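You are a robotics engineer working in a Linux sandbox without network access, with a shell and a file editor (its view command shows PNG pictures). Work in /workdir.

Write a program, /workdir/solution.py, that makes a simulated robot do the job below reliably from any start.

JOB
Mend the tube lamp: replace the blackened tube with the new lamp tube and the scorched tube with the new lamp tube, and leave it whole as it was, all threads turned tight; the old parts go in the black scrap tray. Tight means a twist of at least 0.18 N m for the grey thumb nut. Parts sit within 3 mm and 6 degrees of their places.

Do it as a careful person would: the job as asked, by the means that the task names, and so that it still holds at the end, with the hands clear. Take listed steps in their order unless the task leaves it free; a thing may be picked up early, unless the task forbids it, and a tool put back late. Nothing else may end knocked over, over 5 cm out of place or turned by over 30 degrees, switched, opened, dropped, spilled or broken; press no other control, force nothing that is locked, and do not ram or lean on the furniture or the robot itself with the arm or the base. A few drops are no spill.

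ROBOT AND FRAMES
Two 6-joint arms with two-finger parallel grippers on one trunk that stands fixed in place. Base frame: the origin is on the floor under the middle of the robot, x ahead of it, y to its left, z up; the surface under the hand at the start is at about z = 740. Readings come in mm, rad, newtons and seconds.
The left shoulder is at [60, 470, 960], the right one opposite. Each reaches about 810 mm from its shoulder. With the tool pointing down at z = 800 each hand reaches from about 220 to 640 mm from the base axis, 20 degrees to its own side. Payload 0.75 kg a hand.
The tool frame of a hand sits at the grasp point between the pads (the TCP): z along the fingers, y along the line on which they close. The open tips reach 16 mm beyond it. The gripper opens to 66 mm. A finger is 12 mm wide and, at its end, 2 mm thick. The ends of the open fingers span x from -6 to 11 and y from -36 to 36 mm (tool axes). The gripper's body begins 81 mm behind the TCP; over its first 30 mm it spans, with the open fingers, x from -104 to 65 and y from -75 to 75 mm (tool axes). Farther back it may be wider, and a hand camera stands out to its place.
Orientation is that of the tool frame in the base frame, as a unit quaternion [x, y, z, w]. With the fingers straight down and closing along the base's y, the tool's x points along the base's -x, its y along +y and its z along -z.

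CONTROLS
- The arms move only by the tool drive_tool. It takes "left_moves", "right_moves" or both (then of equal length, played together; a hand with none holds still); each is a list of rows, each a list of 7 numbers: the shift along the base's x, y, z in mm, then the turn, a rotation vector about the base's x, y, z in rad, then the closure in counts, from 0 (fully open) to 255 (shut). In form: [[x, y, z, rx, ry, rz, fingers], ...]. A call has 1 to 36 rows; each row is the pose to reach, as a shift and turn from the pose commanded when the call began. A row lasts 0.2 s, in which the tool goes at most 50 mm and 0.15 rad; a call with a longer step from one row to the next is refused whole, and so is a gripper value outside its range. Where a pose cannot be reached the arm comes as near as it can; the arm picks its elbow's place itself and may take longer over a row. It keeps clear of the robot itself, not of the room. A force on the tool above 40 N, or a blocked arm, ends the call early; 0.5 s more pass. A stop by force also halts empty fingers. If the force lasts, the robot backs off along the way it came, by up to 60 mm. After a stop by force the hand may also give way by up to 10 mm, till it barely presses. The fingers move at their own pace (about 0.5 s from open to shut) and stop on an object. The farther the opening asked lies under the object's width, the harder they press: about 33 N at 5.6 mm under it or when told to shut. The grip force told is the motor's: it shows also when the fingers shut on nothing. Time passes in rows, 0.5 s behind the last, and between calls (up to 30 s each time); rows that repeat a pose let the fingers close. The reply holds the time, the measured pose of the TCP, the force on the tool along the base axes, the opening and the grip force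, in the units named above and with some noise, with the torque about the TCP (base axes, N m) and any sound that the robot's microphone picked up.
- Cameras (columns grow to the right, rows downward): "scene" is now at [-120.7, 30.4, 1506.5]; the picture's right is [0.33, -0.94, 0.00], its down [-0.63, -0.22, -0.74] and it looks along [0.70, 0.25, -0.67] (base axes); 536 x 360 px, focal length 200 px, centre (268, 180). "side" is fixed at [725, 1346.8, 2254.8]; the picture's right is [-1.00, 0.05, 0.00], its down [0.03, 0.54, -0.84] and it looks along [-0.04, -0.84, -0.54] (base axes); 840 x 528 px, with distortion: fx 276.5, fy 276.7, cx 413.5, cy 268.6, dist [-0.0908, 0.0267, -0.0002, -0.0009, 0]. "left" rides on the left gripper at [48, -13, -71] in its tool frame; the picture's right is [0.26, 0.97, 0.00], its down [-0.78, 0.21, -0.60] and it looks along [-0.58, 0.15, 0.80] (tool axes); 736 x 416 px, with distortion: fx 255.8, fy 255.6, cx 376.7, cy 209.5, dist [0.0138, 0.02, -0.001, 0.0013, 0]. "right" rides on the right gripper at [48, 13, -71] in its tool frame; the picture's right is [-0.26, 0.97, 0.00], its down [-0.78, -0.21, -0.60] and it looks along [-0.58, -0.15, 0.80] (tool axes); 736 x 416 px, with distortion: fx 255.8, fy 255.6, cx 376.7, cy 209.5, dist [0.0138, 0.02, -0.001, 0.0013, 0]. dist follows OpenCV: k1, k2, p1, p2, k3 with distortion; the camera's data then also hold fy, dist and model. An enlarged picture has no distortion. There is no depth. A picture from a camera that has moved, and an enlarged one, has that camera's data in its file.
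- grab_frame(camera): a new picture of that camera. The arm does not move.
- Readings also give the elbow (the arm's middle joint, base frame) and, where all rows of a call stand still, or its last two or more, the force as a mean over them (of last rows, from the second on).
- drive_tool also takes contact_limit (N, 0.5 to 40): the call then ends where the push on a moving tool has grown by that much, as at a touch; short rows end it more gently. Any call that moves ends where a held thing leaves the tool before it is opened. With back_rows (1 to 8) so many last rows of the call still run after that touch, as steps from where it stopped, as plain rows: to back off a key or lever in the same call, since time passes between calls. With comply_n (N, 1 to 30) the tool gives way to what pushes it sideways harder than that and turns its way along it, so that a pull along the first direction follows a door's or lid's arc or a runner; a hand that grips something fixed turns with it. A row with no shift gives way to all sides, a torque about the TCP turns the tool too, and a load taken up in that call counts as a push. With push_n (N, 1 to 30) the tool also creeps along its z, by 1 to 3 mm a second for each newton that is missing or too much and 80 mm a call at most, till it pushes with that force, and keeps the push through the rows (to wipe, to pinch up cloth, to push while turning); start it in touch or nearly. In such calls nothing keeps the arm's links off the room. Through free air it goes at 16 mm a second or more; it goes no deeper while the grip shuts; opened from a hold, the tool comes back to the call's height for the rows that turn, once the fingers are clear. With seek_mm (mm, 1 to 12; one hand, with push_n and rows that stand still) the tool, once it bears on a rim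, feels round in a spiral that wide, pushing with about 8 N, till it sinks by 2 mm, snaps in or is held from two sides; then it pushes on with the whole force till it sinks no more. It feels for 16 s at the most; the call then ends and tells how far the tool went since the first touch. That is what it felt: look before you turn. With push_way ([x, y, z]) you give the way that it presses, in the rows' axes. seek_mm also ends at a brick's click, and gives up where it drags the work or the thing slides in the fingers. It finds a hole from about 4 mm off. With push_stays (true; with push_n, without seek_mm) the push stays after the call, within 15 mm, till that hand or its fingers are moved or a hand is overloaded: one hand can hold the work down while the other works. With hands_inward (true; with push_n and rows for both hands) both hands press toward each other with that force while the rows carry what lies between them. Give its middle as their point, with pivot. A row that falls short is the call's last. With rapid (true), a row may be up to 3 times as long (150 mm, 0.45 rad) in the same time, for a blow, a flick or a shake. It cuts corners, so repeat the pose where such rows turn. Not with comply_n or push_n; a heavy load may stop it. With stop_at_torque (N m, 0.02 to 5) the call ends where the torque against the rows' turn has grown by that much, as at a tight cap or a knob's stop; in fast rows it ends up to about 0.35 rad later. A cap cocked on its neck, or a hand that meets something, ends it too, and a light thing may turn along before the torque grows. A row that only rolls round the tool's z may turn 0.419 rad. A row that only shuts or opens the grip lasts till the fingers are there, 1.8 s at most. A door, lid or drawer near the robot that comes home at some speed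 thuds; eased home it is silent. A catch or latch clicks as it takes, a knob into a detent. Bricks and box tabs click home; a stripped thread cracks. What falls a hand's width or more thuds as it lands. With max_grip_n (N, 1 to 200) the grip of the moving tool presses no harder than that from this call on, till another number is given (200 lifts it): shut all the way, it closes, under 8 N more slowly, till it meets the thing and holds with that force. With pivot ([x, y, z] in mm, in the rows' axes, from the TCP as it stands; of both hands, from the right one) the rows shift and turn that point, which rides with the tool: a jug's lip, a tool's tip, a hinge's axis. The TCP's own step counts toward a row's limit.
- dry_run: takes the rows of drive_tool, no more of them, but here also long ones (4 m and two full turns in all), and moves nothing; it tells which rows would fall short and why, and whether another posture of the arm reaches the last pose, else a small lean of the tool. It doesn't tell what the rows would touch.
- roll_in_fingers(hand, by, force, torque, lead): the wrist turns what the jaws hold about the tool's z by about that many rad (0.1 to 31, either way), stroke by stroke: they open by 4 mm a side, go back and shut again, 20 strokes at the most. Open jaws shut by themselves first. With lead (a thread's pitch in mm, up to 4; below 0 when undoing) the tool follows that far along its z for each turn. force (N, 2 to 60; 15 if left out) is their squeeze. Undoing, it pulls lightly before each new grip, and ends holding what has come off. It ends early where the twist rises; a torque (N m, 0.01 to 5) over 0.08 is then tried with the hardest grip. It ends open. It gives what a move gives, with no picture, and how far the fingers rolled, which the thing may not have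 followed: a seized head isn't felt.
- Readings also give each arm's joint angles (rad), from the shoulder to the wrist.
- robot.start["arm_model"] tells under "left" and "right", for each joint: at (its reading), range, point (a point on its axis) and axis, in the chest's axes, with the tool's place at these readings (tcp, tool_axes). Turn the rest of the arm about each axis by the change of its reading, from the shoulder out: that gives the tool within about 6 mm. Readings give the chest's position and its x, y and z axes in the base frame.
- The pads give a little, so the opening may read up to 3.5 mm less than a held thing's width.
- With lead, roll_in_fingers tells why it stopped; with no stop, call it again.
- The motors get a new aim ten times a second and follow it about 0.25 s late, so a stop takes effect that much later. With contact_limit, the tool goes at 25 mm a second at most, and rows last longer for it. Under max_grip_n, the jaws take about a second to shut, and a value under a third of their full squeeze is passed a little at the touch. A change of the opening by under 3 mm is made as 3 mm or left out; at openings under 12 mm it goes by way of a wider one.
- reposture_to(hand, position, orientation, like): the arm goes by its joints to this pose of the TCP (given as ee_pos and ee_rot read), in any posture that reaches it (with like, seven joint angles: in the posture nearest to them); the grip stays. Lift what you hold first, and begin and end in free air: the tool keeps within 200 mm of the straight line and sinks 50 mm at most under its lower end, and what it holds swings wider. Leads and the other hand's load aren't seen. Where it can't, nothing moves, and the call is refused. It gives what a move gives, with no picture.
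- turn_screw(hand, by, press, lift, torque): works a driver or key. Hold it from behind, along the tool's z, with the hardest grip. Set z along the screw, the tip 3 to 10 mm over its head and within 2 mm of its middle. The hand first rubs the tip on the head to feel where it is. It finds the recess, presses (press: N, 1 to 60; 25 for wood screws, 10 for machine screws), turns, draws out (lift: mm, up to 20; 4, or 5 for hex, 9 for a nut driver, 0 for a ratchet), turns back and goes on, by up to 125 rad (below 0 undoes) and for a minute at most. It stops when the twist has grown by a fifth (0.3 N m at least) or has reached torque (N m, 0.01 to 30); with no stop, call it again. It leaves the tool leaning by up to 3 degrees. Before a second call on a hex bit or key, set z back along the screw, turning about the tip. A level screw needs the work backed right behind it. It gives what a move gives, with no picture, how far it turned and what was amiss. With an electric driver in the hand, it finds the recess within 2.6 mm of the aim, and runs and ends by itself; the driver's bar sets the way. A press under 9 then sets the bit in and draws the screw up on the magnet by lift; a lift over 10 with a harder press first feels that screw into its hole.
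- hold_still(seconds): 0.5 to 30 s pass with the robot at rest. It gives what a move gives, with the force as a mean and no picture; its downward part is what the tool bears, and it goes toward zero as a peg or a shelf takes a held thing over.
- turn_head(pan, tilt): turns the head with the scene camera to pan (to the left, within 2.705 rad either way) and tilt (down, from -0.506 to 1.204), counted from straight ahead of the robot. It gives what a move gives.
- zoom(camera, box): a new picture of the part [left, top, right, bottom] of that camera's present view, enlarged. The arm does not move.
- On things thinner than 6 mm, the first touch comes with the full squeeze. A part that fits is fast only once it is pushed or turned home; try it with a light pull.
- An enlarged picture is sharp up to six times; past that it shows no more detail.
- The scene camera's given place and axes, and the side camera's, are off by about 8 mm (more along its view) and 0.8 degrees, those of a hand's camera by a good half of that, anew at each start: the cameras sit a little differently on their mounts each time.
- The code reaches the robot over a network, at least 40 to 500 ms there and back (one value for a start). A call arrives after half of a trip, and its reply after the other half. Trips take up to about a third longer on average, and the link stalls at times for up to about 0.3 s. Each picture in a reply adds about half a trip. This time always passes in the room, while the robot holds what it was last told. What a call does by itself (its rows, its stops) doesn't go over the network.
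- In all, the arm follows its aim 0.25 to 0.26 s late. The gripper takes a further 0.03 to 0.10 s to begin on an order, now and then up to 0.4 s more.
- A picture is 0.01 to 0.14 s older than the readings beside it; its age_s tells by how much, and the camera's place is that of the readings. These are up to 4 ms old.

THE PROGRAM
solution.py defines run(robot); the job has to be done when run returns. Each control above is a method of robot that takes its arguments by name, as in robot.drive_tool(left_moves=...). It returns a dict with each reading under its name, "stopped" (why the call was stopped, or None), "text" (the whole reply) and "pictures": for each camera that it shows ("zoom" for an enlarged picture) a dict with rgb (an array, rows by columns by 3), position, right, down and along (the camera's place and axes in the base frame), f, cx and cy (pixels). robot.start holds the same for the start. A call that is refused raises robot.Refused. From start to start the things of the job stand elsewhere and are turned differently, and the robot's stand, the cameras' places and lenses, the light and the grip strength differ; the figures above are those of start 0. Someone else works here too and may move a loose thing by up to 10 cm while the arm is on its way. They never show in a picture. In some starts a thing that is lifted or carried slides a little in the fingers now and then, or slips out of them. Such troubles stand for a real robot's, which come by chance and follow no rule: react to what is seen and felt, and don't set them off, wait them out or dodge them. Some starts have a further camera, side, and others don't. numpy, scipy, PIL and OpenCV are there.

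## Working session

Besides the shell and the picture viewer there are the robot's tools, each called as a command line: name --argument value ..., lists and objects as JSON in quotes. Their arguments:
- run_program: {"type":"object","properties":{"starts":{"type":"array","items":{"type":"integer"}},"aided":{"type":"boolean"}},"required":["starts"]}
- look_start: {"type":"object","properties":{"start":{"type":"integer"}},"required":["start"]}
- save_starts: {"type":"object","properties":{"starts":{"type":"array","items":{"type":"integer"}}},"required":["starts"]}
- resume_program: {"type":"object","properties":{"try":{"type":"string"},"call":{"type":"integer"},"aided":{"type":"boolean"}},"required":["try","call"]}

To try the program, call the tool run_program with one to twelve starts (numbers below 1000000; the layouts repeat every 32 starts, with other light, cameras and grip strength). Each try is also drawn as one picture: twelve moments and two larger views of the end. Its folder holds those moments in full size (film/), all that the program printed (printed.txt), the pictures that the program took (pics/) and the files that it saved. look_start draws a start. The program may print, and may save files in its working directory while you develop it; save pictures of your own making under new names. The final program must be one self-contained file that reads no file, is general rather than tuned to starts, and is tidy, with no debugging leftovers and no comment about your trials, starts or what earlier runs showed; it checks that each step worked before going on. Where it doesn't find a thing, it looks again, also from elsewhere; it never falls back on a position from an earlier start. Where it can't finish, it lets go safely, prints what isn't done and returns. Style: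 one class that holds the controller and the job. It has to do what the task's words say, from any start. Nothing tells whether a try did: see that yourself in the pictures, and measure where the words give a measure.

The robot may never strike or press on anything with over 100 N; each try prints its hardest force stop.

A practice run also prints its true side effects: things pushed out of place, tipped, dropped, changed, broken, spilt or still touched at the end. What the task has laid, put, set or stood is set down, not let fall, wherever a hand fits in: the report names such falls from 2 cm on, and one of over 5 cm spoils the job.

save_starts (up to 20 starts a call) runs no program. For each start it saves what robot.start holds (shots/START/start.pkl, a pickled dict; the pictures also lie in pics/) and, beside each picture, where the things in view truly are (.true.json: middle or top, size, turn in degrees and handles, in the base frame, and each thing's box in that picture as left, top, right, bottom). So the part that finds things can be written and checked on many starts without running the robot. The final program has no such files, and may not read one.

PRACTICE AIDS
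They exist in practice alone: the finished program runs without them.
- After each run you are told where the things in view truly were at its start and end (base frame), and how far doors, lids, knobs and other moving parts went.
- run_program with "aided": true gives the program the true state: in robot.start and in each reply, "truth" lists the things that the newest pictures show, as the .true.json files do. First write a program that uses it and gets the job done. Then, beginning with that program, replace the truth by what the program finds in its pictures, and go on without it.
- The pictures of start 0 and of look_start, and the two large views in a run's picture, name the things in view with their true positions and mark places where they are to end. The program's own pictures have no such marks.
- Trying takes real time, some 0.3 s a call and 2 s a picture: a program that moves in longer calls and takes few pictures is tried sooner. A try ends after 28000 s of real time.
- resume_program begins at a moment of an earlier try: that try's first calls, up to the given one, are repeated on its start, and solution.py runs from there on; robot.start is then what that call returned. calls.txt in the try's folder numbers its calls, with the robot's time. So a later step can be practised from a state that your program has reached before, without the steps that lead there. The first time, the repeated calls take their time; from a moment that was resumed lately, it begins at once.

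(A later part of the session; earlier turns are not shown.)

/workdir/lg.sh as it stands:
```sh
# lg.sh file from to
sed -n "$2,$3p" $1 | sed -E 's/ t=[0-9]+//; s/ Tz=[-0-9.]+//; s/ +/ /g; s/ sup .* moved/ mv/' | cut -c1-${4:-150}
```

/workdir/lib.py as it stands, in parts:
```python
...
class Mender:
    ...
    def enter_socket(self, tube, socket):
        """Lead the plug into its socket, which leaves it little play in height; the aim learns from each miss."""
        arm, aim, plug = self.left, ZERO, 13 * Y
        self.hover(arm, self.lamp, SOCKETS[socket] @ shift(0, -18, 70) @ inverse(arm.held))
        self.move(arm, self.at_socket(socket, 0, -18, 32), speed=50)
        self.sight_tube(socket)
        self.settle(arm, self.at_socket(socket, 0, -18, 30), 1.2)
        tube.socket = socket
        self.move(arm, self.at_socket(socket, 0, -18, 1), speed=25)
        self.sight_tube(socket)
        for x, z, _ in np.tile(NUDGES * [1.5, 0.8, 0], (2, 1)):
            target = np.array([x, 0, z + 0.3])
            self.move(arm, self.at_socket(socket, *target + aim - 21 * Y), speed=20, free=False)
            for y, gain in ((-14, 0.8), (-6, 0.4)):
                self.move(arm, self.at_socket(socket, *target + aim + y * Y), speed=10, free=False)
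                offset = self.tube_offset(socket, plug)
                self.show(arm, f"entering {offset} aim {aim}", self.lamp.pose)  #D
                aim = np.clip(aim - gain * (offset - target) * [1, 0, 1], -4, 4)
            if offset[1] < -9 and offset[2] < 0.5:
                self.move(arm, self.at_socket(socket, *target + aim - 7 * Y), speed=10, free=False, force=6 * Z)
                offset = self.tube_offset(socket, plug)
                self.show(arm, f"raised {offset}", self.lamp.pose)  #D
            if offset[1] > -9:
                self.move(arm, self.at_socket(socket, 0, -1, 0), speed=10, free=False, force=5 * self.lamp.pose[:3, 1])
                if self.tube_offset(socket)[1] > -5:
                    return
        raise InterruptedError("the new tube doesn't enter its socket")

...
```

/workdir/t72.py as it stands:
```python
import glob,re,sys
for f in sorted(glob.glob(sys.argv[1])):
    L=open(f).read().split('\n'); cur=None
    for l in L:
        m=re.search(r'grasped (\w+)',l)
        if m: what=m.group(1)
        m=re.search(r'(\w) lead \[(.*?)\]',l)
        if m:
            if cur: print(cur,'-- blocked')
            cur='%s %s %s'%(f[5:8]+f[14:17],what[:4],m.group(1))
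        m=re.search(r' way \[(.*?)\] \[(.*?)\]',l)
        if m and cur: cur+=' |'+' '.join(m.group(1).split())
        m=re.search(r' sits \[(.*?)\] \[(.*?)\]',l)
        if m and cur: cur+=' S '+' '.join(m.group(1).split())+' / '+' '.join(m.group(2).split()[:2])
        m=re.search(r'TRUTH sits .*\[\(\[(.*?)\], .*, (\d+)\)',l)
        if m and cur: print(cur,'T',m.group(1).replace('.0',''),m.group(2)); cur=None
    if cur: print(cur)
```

```bash
cd /workdir; grep -E "entering|raised|ENTERED|Trying|pulled \[|stopped|push|snap|harder|Error|DONE|gap [0-9]\.|gap 1" runs/056_start276/out.txt | sed -E 's/ aim .* F=/ F=/; s/ t=.* F=/ F=/; s/ Tz=.*//; s/^\[[0-9]+\] . //; s/ +/ /g; s/entering //' | tr '\n' '|' | sed 's/ENTERED/\n/g; s/Trying/\nTrying/g'
```

```text
pulled [ -1.7 -21.3 -3.1] F=[ 5.1 -4.9 -4.3]|[ 0.7 -15. 0.1] F=[-4.7 4.5 0.6]|[-0.7 -7. 0.1] F=[-4. 3.7 0.9]|
|pulled [ 0.1 -18.2 0.7] F=[ 4.9 -4.7 -3.3]|[ 0.7 -15.3 0.2] F=[-3.8 2.6 0.8]|[-0.2 -5.9 0.5] F=[-4.8 4.2 0.6]|
|pulled [ -0.2 -18.6 0.7] F=[ 4.6 -5.2 -3.5]|[ -1.5 -14.2 -0.5] F=[-4.4 2.8 1.5]|[ 1.1 -7.5 0.3] F=[-5. 3.4 0.9]|
|pulled [ 1.3 -18.4 0.8] F=[ 4.5 -5.2 -5.2]|[ -0.4 -14.6 -0.3] F=[-4.4 2.8 1.8]|[ 0.7 -9.8 0.1] F=[-11.4 6.5 6.6]|raised [ 1.7 -6.9 0.6] F=[-2.9 1.9 -2.7]|
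|pulled [ 1.4 -18.1 0.7] F=[ 5.4 -4.7 -4. ]|[ 0.1 -14.9 -0.3] F=[-3.2 4.1 1.3]|[ 0.4 -10.3 0.1] F=[-12.2 6.4 7.1]|raised [ 1.5 -7.6 0.7] F=[-4.1 1.8 -3.9]|
|pulled [ -0.3 -17.2 0.4] F=[ 4.5 -3.6 -4. ]|[ 0.3 -14.4 -0. ] F=[-3.9 3.7 1.1]|[ 1.1 -6.9 0.6] F=[-3.2 3.2 -0.2]|
|pulled [ 0.2 -18.5 -0.4] F=[ 4.4 -4.5 -3.7]|[ 0.8 -15. 0.6] F=[-3.5 3.7 1.3]|[ 0.3 -7. 0.2] F=[-4.5 2.5 1.1]|
|pulled [ -1.9 -18.5 0. ] F=[ 3.9 -4.5 -5.2]|[ 1. -14.9 0.2] F=[-5.5 2.8 2.3]|[-1.1 -6.2 0.4] F=[-5.2 3.1 0.9]|
|pulled [ -2. -19. 1.4] F=[ 5.2 -4.1 -4.3]|[ -0.5 -14.2 0.2] F=[-4.1 4.3 1.2]|[ 1.1 -6.2 0.3] F=[-6. 4.6 2.6]|[ 0.3 -14.7 -0.5] F=[-4.3 3.5 1.2]|[ -0.2 -10.1 0.1] F=[-10. 6.8 5.3]|raised [ 0.1 -6.4 0.6] F=[-2.8 1.2 -4.6]|
|pulled [ -0.4 -17.7 0.4] F=[ 2.8 -3. -5.2]|[ 0.3 -14.7 0.8] F=[-4. 3.5 0.8]|[ 0.3 -9.7 0. ] F=[-11.1 6.5 9. ]|raised [ 1.6 -7.5 0.4] F=[-6. 3.9 -2.2]| <599> stopped in row 4 (right hand): the force on the tool passed its limit at 43 N (the readings are from after the stop); the commanded pose is now the measured one|
Trying again: the right arm was stopped|pulled [ -1.2 -18.9 -2.3] F=[ 5.5 -4.1 -3.5]|[ 0.6 -14.6 0.6] F=[-3.6 3.8 1.3]|[-0.3 -6.3 0.5] F=[-3.7 3.6 0.8]|push 0 [-0.1 -1.1 0.3] F=[-15.5 3.8 2.2]| <653> heard: snap|push 4 [ 0. -0.6 0.7] F=[-14.8 2.9 4.1]|pulled [ -2.1 -18. -4.8] F=[ 4.9 -6.7 -3.4]|[ 0.1 -13.6 0.7] F=[-4.1 5. 1. ]|[ 1.3 -7. 0.4] F=[-3.7 4.3 1.6]|push 0 [ 0. -1.2 0.1] F=[-11.3 -2.8 10.3]| <765> heard: snap|push 4 [ 0. -0.2 0.3] F=[-19.5 6. 9.2]|ALL DONE|
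```

```bash
cd /workdir && n=$(grep -n "Trying.*better" runs/055_start262/out.txt | cut -d: -f1); bash lg.sh runs/055_start262/out.txt $((n-12)) $((n+22)) 140 | grep -v gap; echo;  n=$(grep -n "Trying.*sit" runs/055_start284/out.txt | cut -d: -f1); bash lg.sh runs/055_start284/out.txt $((n-22)) $((n+1)) 170 | grep -v gap; python3 t72.py 'runs/055_start*/out.txt' | cut -c1-230
```

```text
CHECKPOINT change_tubes 535 987.9
 [538] r fix lamp share 0.90 mv [-1.1 -1. -0.3] [ 0.3 -0. 0.3]
 [541] r fix reflector share 0.98 mv [ 0.9 1.8 -6.8] [-9.9 -0.7 -0.1]
 [543] r fix reflector share 0.51 mv [ 0.6 0.2 -1. ] [16. 0.8 -0.3]
 [546] r find reflector share 0.93 mv [-97.1 14.5 5.8] [ 0.4 -0.5 0.3]
 [549] r fix reflector share 0.96 mv [-1.4 -1. -3.9] [-0. 0.5 -0.3]
 [551] r fix reflector share 0.93 mv [-0.6 -0.2 -0.2] [0. 0.3 0.3]
 [553] r fix reflector share 0.90 mv [-1.1 0.2 -0. ] [ 0. -0. 0.]
[554] r closed in p=[ 0.6 1. -0.2] F=[-9.6 -4.6 3.9] w=27.1 f=0.2
[555] r grasped reflector p=[ 6.3 1.3 108.7] F=[-4.6 -2.1 1.7] w=7.1 f=32.2
 loose 49.7 0.87 tight 48.1 0.86
 [557] r held reflector share 0.86 mv [0.7 0.3 0.6] [ 0.4 0.2 -0.4]
Trying again: the reflector needs a better grip
 loose 52.1 0.90 tight 49.8 0.87
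 [564] r held reflector share 0.87 mv [-0.8 0.3 0.1] [ 0.2 -0.1 -0.2]
[566] r down 1 p=[2.5 0.3 1.4] F=[0.5 0.1 0.4] w=7.1 f=32.2
[567] r down 4 p=[ 3. -0.1 2.2] F=[-5.5 -5.6 1.8] w=7.1 f=33.4
[568] r down 7 p=[3.6 0.7 3.6] F=[-6.4 -5.9 4.1] w=7.1 f=32.7
[569] r down 10 p=[3.4 2.2 4.6] F=[-5.6 -3.2 4.4] w=7.1 f=32.9
 [576] r fix lamp share 0.90 mv [ 0. -0. -0.3] [0.1 0. 0.1]
 [579] r fix reflector share 0.98 mv [ 2.3 2.5 -7.8] [-9.9 -1. -0.2]
 [581] r fix reflector share 0.97 mv [ 0.3 -0.2 -0.1] [ 0.1 -0.1 0.1]
 [583] r fix reflector share 0.96 mv [-0.5 0.3 -1.3] [0.2 0.3 0.3]
 [585] r fix reflector share 0.93 mv [-1.2 0.1 -0.2] [0.1 0.1 0.2]
[586] r closed in p=[ 0.8 0.4 -0.1] F=[-4.4 -3.7 2.3] w=26.2 f=0.1
[587] r grasped reflector p=[ 3.9 -0.6 106.2] F=[-6.8 -5.6 1. ] w=7.1 f=32.9
 loose 49.3 0.95 tight 47.1 0.91
 [589] r held reflector share 0.91 mv [1.2 0.1 0.1] [-0. 0.1 -0.2]
 [591] r held reflector share 0.86 mv [-0.5 0.3 0.1] [-0.2 0.3 -0. ]
[594] r lead [ 0.8 1.6 15.1] p=[ 3.2 0.4 121.1] F=[-4.8 -6.8 1.8] w=7.1 f=33.3
[595] r way [0.1 0.8 6.7] [ 2.6 -2. -0.1] short 1.7 p=[ 2.6 -0.3 112.8] F=[-0.7 -0.9 3. ] w=7.1 f=32.8
[596] r way [-2.7 -0.4 3.8] [ 2.7 -1.7 -0. ] short -1.2 p=[ -0.2 -1.5 109.9] F=[ -6.8 -10.5 0.4] w=7.1 f=32.7
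[597] r way [-2.5 -0.3 3.6] [ 2.8 0.6 -0.1] short 2.6 p=[ 0.7 -1.5 109.6] F=[ 5.9 8.6 -1.7] w=7.1 f=33.4
[598] r way [-1.2 -1.5 3.8] [ 3.1 0.4 -0.1] short 2.8 p=[ 1.9 -2.7 109.8] F=[ 7.1 4.6 -4.1] w=7.1 f=33.2
[599] r way [-1.1 -1.1 -0.7] [0.2 0.3 0.1] short 2.3 p=[ 2. -1.6 105.3] F=[-5. -8.2 3.4] w=7.1 f=32.6

 [580] l fix reflector share 0.99 mv [ -1.3 1.4 -10.8] [-11. 0.8 0. ]
 [582] l fix reflector share 1.00 mv [-3.7 7. 1.5] [ 0.1 -0.2 0.6]
 [584] l fix reflector share 0.94 mv [ 5.6 -6.4 -1.2] [ 0.2 -0.1 -0.8]
 [586] l fix reflector share 0.90 mv [ 0.3 -0.2 -1.5] [0. 0.1 0.1]
[587] l closed in p=[0.1 0.1 0.8] F=[-12.1 4.7 1.4] w=28.7 f=0.1
[588] l grasped reflector p=[ -2.5 0.1 106.4] F=[-3.3 3.3 6.4] w=9.2 f=32.8
 loose 32.8 0.87 tight 28.4 0.84
 [590] l held reflector share 0.87 mv [-0.8 0. 1.9] [-1.1 -0.6 0.1]
 loose 40.0 0.93 tight 34.0 0.85
 [592] l held reflector share 0.93 mv [ 1.4 0.1 -0.1] [-0.8 -0.1 -0.1]
[595] l lead [ 0.6 0.7 13.6] p=[ -2.8 -0.3 118.3] F=[ 1.2 -0.7 2. ] w=7.3 f=32.8
[596] l way [1.1 0.3 5.4] [ 2.4 -2. 0.1] short 0.4 p=[ -2.2 -0.7 110.1] F=[1.3 0.3 3.5] w=7.3 f=32.9
[597] l way [-1.3 0.7 5.1] [ 2.8 -2.1 0.1] short 0.1 p=[ -4.7 -0.4 109.7] F=[ 3.4 -6.3 -2.6] w=7.3 f=33.3
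[598] l way [-3.5 1.4 -1.2] [2.2 0.7 0.2] short -2.1 p=[ -6.2 0.4 103.7] F=[-2.9 3.4 3. ] w=7.3 f=32.7
[599] l way [-2. -2. 0.8] [ 3.2 0.2 -0.3] short -0.2 p=[ -4.8 -3.2 105.6] F=[ 8.7 -2.9 -4.4] w=7.3 f=32.9
[600] l way [-1.5 -1.2 -1.3] [ 0.1 -0.2 -0.2] short 1.7 p=[ -4.4 -1.7 103.5] F=[-5.6 9.2 7.1] w=7.3 f=32.4
 sits [-3.8 -0.8 0.2] [1.5 5.3 0.5] [1. 0.3 0.1] [0.3 0.1 0.2] 0.89 83 0.87
 TRUTH sits ([386.0, 117.0, 799.0], -91.0) [([-5.0, -33.0, 20.0], -91.0, 5)]
 sits [-2.4 0.1 -1.1] [ 1.9 5.1 -0.3] [0.8 0.3 0.2] [0.3 0.1 0.2] 0.94 102 0.93
 TRUTH sits ([386.0, 117.0, 799.0], -91.0) [([-5.0, -33.0, 20.0], -91.0, 5)]
 sits [-3.2 -0.1 -0.8] [ 2. 5.3 -0.1] [0.7 0.3 0.2] [0.3 0.1 0.3] 0.96 118 0.94
 TRUTH sits ([386.0, 117.0, 799.0], -91.0) [([-5.0, -33.0, 20.0], -91.0, 5)]
Trying again: the reflector doesn't sit in its place
 [619] l fix reflector share 0.91 mv [-3.2 -0.8 2.6] [ 0.6 3.5 -1. ]
055202 refl r |1.5 0.2 3.8 |-1.5 -0.8 3.3 |-0.8 -0.7 0.7 |0.3 -1.6 2.8 |-0.1 -1.2 -0.7 S -1.2 -0.5 -0.3 / 0.2 1.2 T 1, -34, 20 0
055202 hood r |1. 0.2 19.8 |0.8 -0.1 12. |-0.9 0.5 -0.5 S -2.2 0.4 -0.6 / 0.4 -0.3 T -1, -33, 52 0
055210 refl l |1.6 1.3 6.3 |-1.3 0.7 6. |-0.8 1.7 2.6 |-0. -1.5 2.6 |0.7 -1. -0.5 S 1.5 -0.7 -0. / -0.2 -1.2 T 1, -34, 20 0
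055210 hood r |-1.1 -0.3 23.1 |-1.5 -0.3 15.9 |-2.2 -0.3 -0.2 S -1.2 -0.4 -0.3 / 0.3 -0.2 T 0, -34, 52 0
055213 refl r |-0. -0.6 5.2 |-2.6 -0.3 4.8 |-1.8 -0.1 3.6 |0.1 -1.4 3.1 |-0.3 -1.1 -0.5 S -0. -0.5 -0.2 / -0.1 -0.2 T 1, -34, 20 0
055213 hood r |3.7 0.7 23.8 |1.8 0.6 10.7 |1.1 1. 0.9 S -1.8 1.1 -0.3 / 0.3 -0.3 T -0, -33, 52 0
055259 refl l |1.4 0.5 5.4 |-1.7 0.5 4.2 |-1.7 1.1 1.1 |-1.3 -0.7 1.8 |-1. -0.5 -1. S -0.6 -0. -0.3 / -0.3 -0.4 T -0, -34, 20 0
055259 hood r |0.8 -0.4 22.4 |0.5 -0. 12.8 |-0.8 -0.4 -0.3 S -0.8 -0.5 -0.2 / 0.4 -0.2 T -0, -34, 52 0
055262 refl r |0.1 0.8 6.7 |-2.7 -0.4 3.8 |-2.5 -0.3 3.6 |-1.2 -1.5 3.8 |-1.1 -1.1 -0.7 S 0.3 -0.5 -0. / 0. 1.4 T 1, -34, 20 0
055262 hood l |-0.6 -0.5 20.1 |-1.1 -0.2 11.9 |0.5 -0. -0.3 S 0.5 -0.1 -0.4 / -0.2 -0.1 T 1, -33, 52 0
055274 refl l |0.6 -0.1 5.2 |-0.9 0.4 4.8 |-0.9 1.1 1.8 |-0.8 -0.9 2.1 |0.8 -0.8 -0.3 S 2. -0.3 -1. / 0.6 -1.5 T 1, -34, 20 0
055274 hood r |-0.2 0.1 18.7 |-0.3 -0.3 12.8 |-2.7 -0.1 -0.3 S -2. 0.3 -0.3 / 0.2 -0.2 T -0, -33, 52 0
055276 refl l |-0.4 0.5 4.9 |-0.6 -0.2 5.1 |-0.3 0.3 1.9 |0.1 -1.4 2.6 |0.4 -1.1 -0.7 S -0.4 -0.4 -0.3 / -0.4 0.2 T -1, -34, 20 0
055276 hood l |-1.9 -0.5 22.7 |-1.6 -0.3 13.1 |-0.5 1. 0.1 S 0.9 0.8 0.4 / 0.3 0. T -0, -32, 52 0
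055279 refl l |0.6 1.3 5.7 |-0.5 0.9 3.6 |-0.4 0.9 1.8 |-0.3 -1.4 2.8 |-0.2 -0.6 -0.8 S 0.4 1.1 -0.8 / -0. 0.5 T -1, -33, 20 0
055279 hood r |-0.3 -0.6 17.9 |-1. -0.9 16.8 |-1.6 -1.2 0. S 2.5 -0.2 2.1 / 1.7 -0.5 T -1, -33, 52 0
055280 refl l |0.8 1.4 6. |-1.9 2. 5.5 |-1.5 2.3 5.1 |-1.3 2.2 5.1 |2.8 -1. 2.1 S 0.5 -1.6 4.4 / -0.8 0.8 T 0, -35, 23 2
055280 hood l |0.9 -0.2 24.3 |0.1 0.2 13.9 |1.2 1.2 0.4 S 1.9 0.9 0.3 / -0.2 0.3 T -0, -32, 53 1
055284 refl l |1.1 0.3 5.4 |-1.3 0.7 5.1 |-3.5 1.4 -1.2 |-2. -2. 0.8 |-1.5 -1.2 -1.3 S -3.8 -0.8 0.2 / 1.5 5.3 T -5, -33, 20 5
055284 refl l |1.5 0.4 4.6 |0.7 0.2 4.9 |0.6 0.4 2.9 |0.9 -1.5 3.3 |2. -1. -0.9 S 0.4 -0.4 -0.5 / 0. -1.1 T 1, -34, 20 0
055284 hood r |4.1 -2.4 27.2 -- blocked
055284 hood r |-3. -0.8 31. -- blocked
055284 hood r |-7.5 -2.2 31. -- blocked
055284 hood r |-0.6 -1.8 31.1 -- blocked
055284 hood r |-1.1 -1.7 30.9 -- blocked
055284 hood r |1.5 -0.6 24.7 |1.7 0.1 10.1 |0.4 1. 0.3 S -2.9 1.3 -0.5 / 0.2 -0.3 T -1, -33, 52 0
```

```bash
cd /workdir && wc -l src/* && grep -n "def " src/g_job.py
```

```text
   258 src/a_geo.py
   283 src/b_vision.py
   177 src/c_models.py
   393 src/d_ctl.py
   263 src/e_find.py
   188 src/f_plan.py
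   717 src/g_job.py
  2279 total
4:    def drag_lamp(self, goal):
33:    def make_plate(self, name, shape, box, grip_level, **handling):
38:    def arrange_bench(self):
55:    def put_lamp_home(self):
62:    def hold_lamp(self, socket, brace):
82:    def hold_harder(self):
90:    def release_lamp(self):
101:    def make_nut(self, side):
108:    def stud(self, arm, side):
111:    def plan_strokes(self, nut):
118:    def on_stud(self, plan, heading, height):
121:    def from_stud(self, plan, heading):
125:    def stroke(self, plan, start, end, height, rise=0.0):
132:    def check_nut(self, nut):
139:    def nut_comes_off(self, nut, plan, heading):
162:    def undo_nut(self, nut):
181:    def take_nut(self, nut):
196:    def remove_nut(self, nut):
204:    def find_stud(self, plan):
223:    def start_nut(self, nut):
248:    def leave_nut(self, arm):
252:    def run_nut_down(self, nut):
273:    def tighten_nut(self, nut):
296:    def refit_nut(self, nut):
312:    def remove_plate(self, plate):
330:    def plate_sits(self, arm, plate):
347:    def catch_studs(self, arm, seat):
356:    def lower_plate(self, arm, seat, pose, push, slack):
363:    def seat_plate(self, arm, plate, nudge):
378:    def refit_plate(self, plate):
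403:    def make_tube(self, name, pose):
407:    def spent_sockets(self):
425:    def sight_tube(self, socket):
434:    def tube_offset(self, socket, point=ZERO):
439:    def at_socket(self, socket, *offset):
442:    def draw_out(self, tube, force=ZERO):
462:    def pull_tube(self, tube, socket):
475:    def hand_over(self, tube):
504:    def retrieve_tube(self, tube):
514:    def discard_tube(self, tube, socket, lane):
534:    def push_tube_home(self, socket):
555:    def tube_droops(self, socket):
565:    def enter_socket(self, tube, socket):
593:    def fit_tube(self, tube, socket):
623:    def holder_of(self, thing):
626:    def set_loose(self, thing, loose):
630:    def withdraw(self, arm):
641:    def stand_back(self):
652:    def attempt(self, step, *arguments):
664:    def open_up(self):
672:    def change_tubes(self):
685:    def close_up(self):
692:    def give_up(self):
700:    def lay_aside(self, arm):
705:    def mend(self):
```

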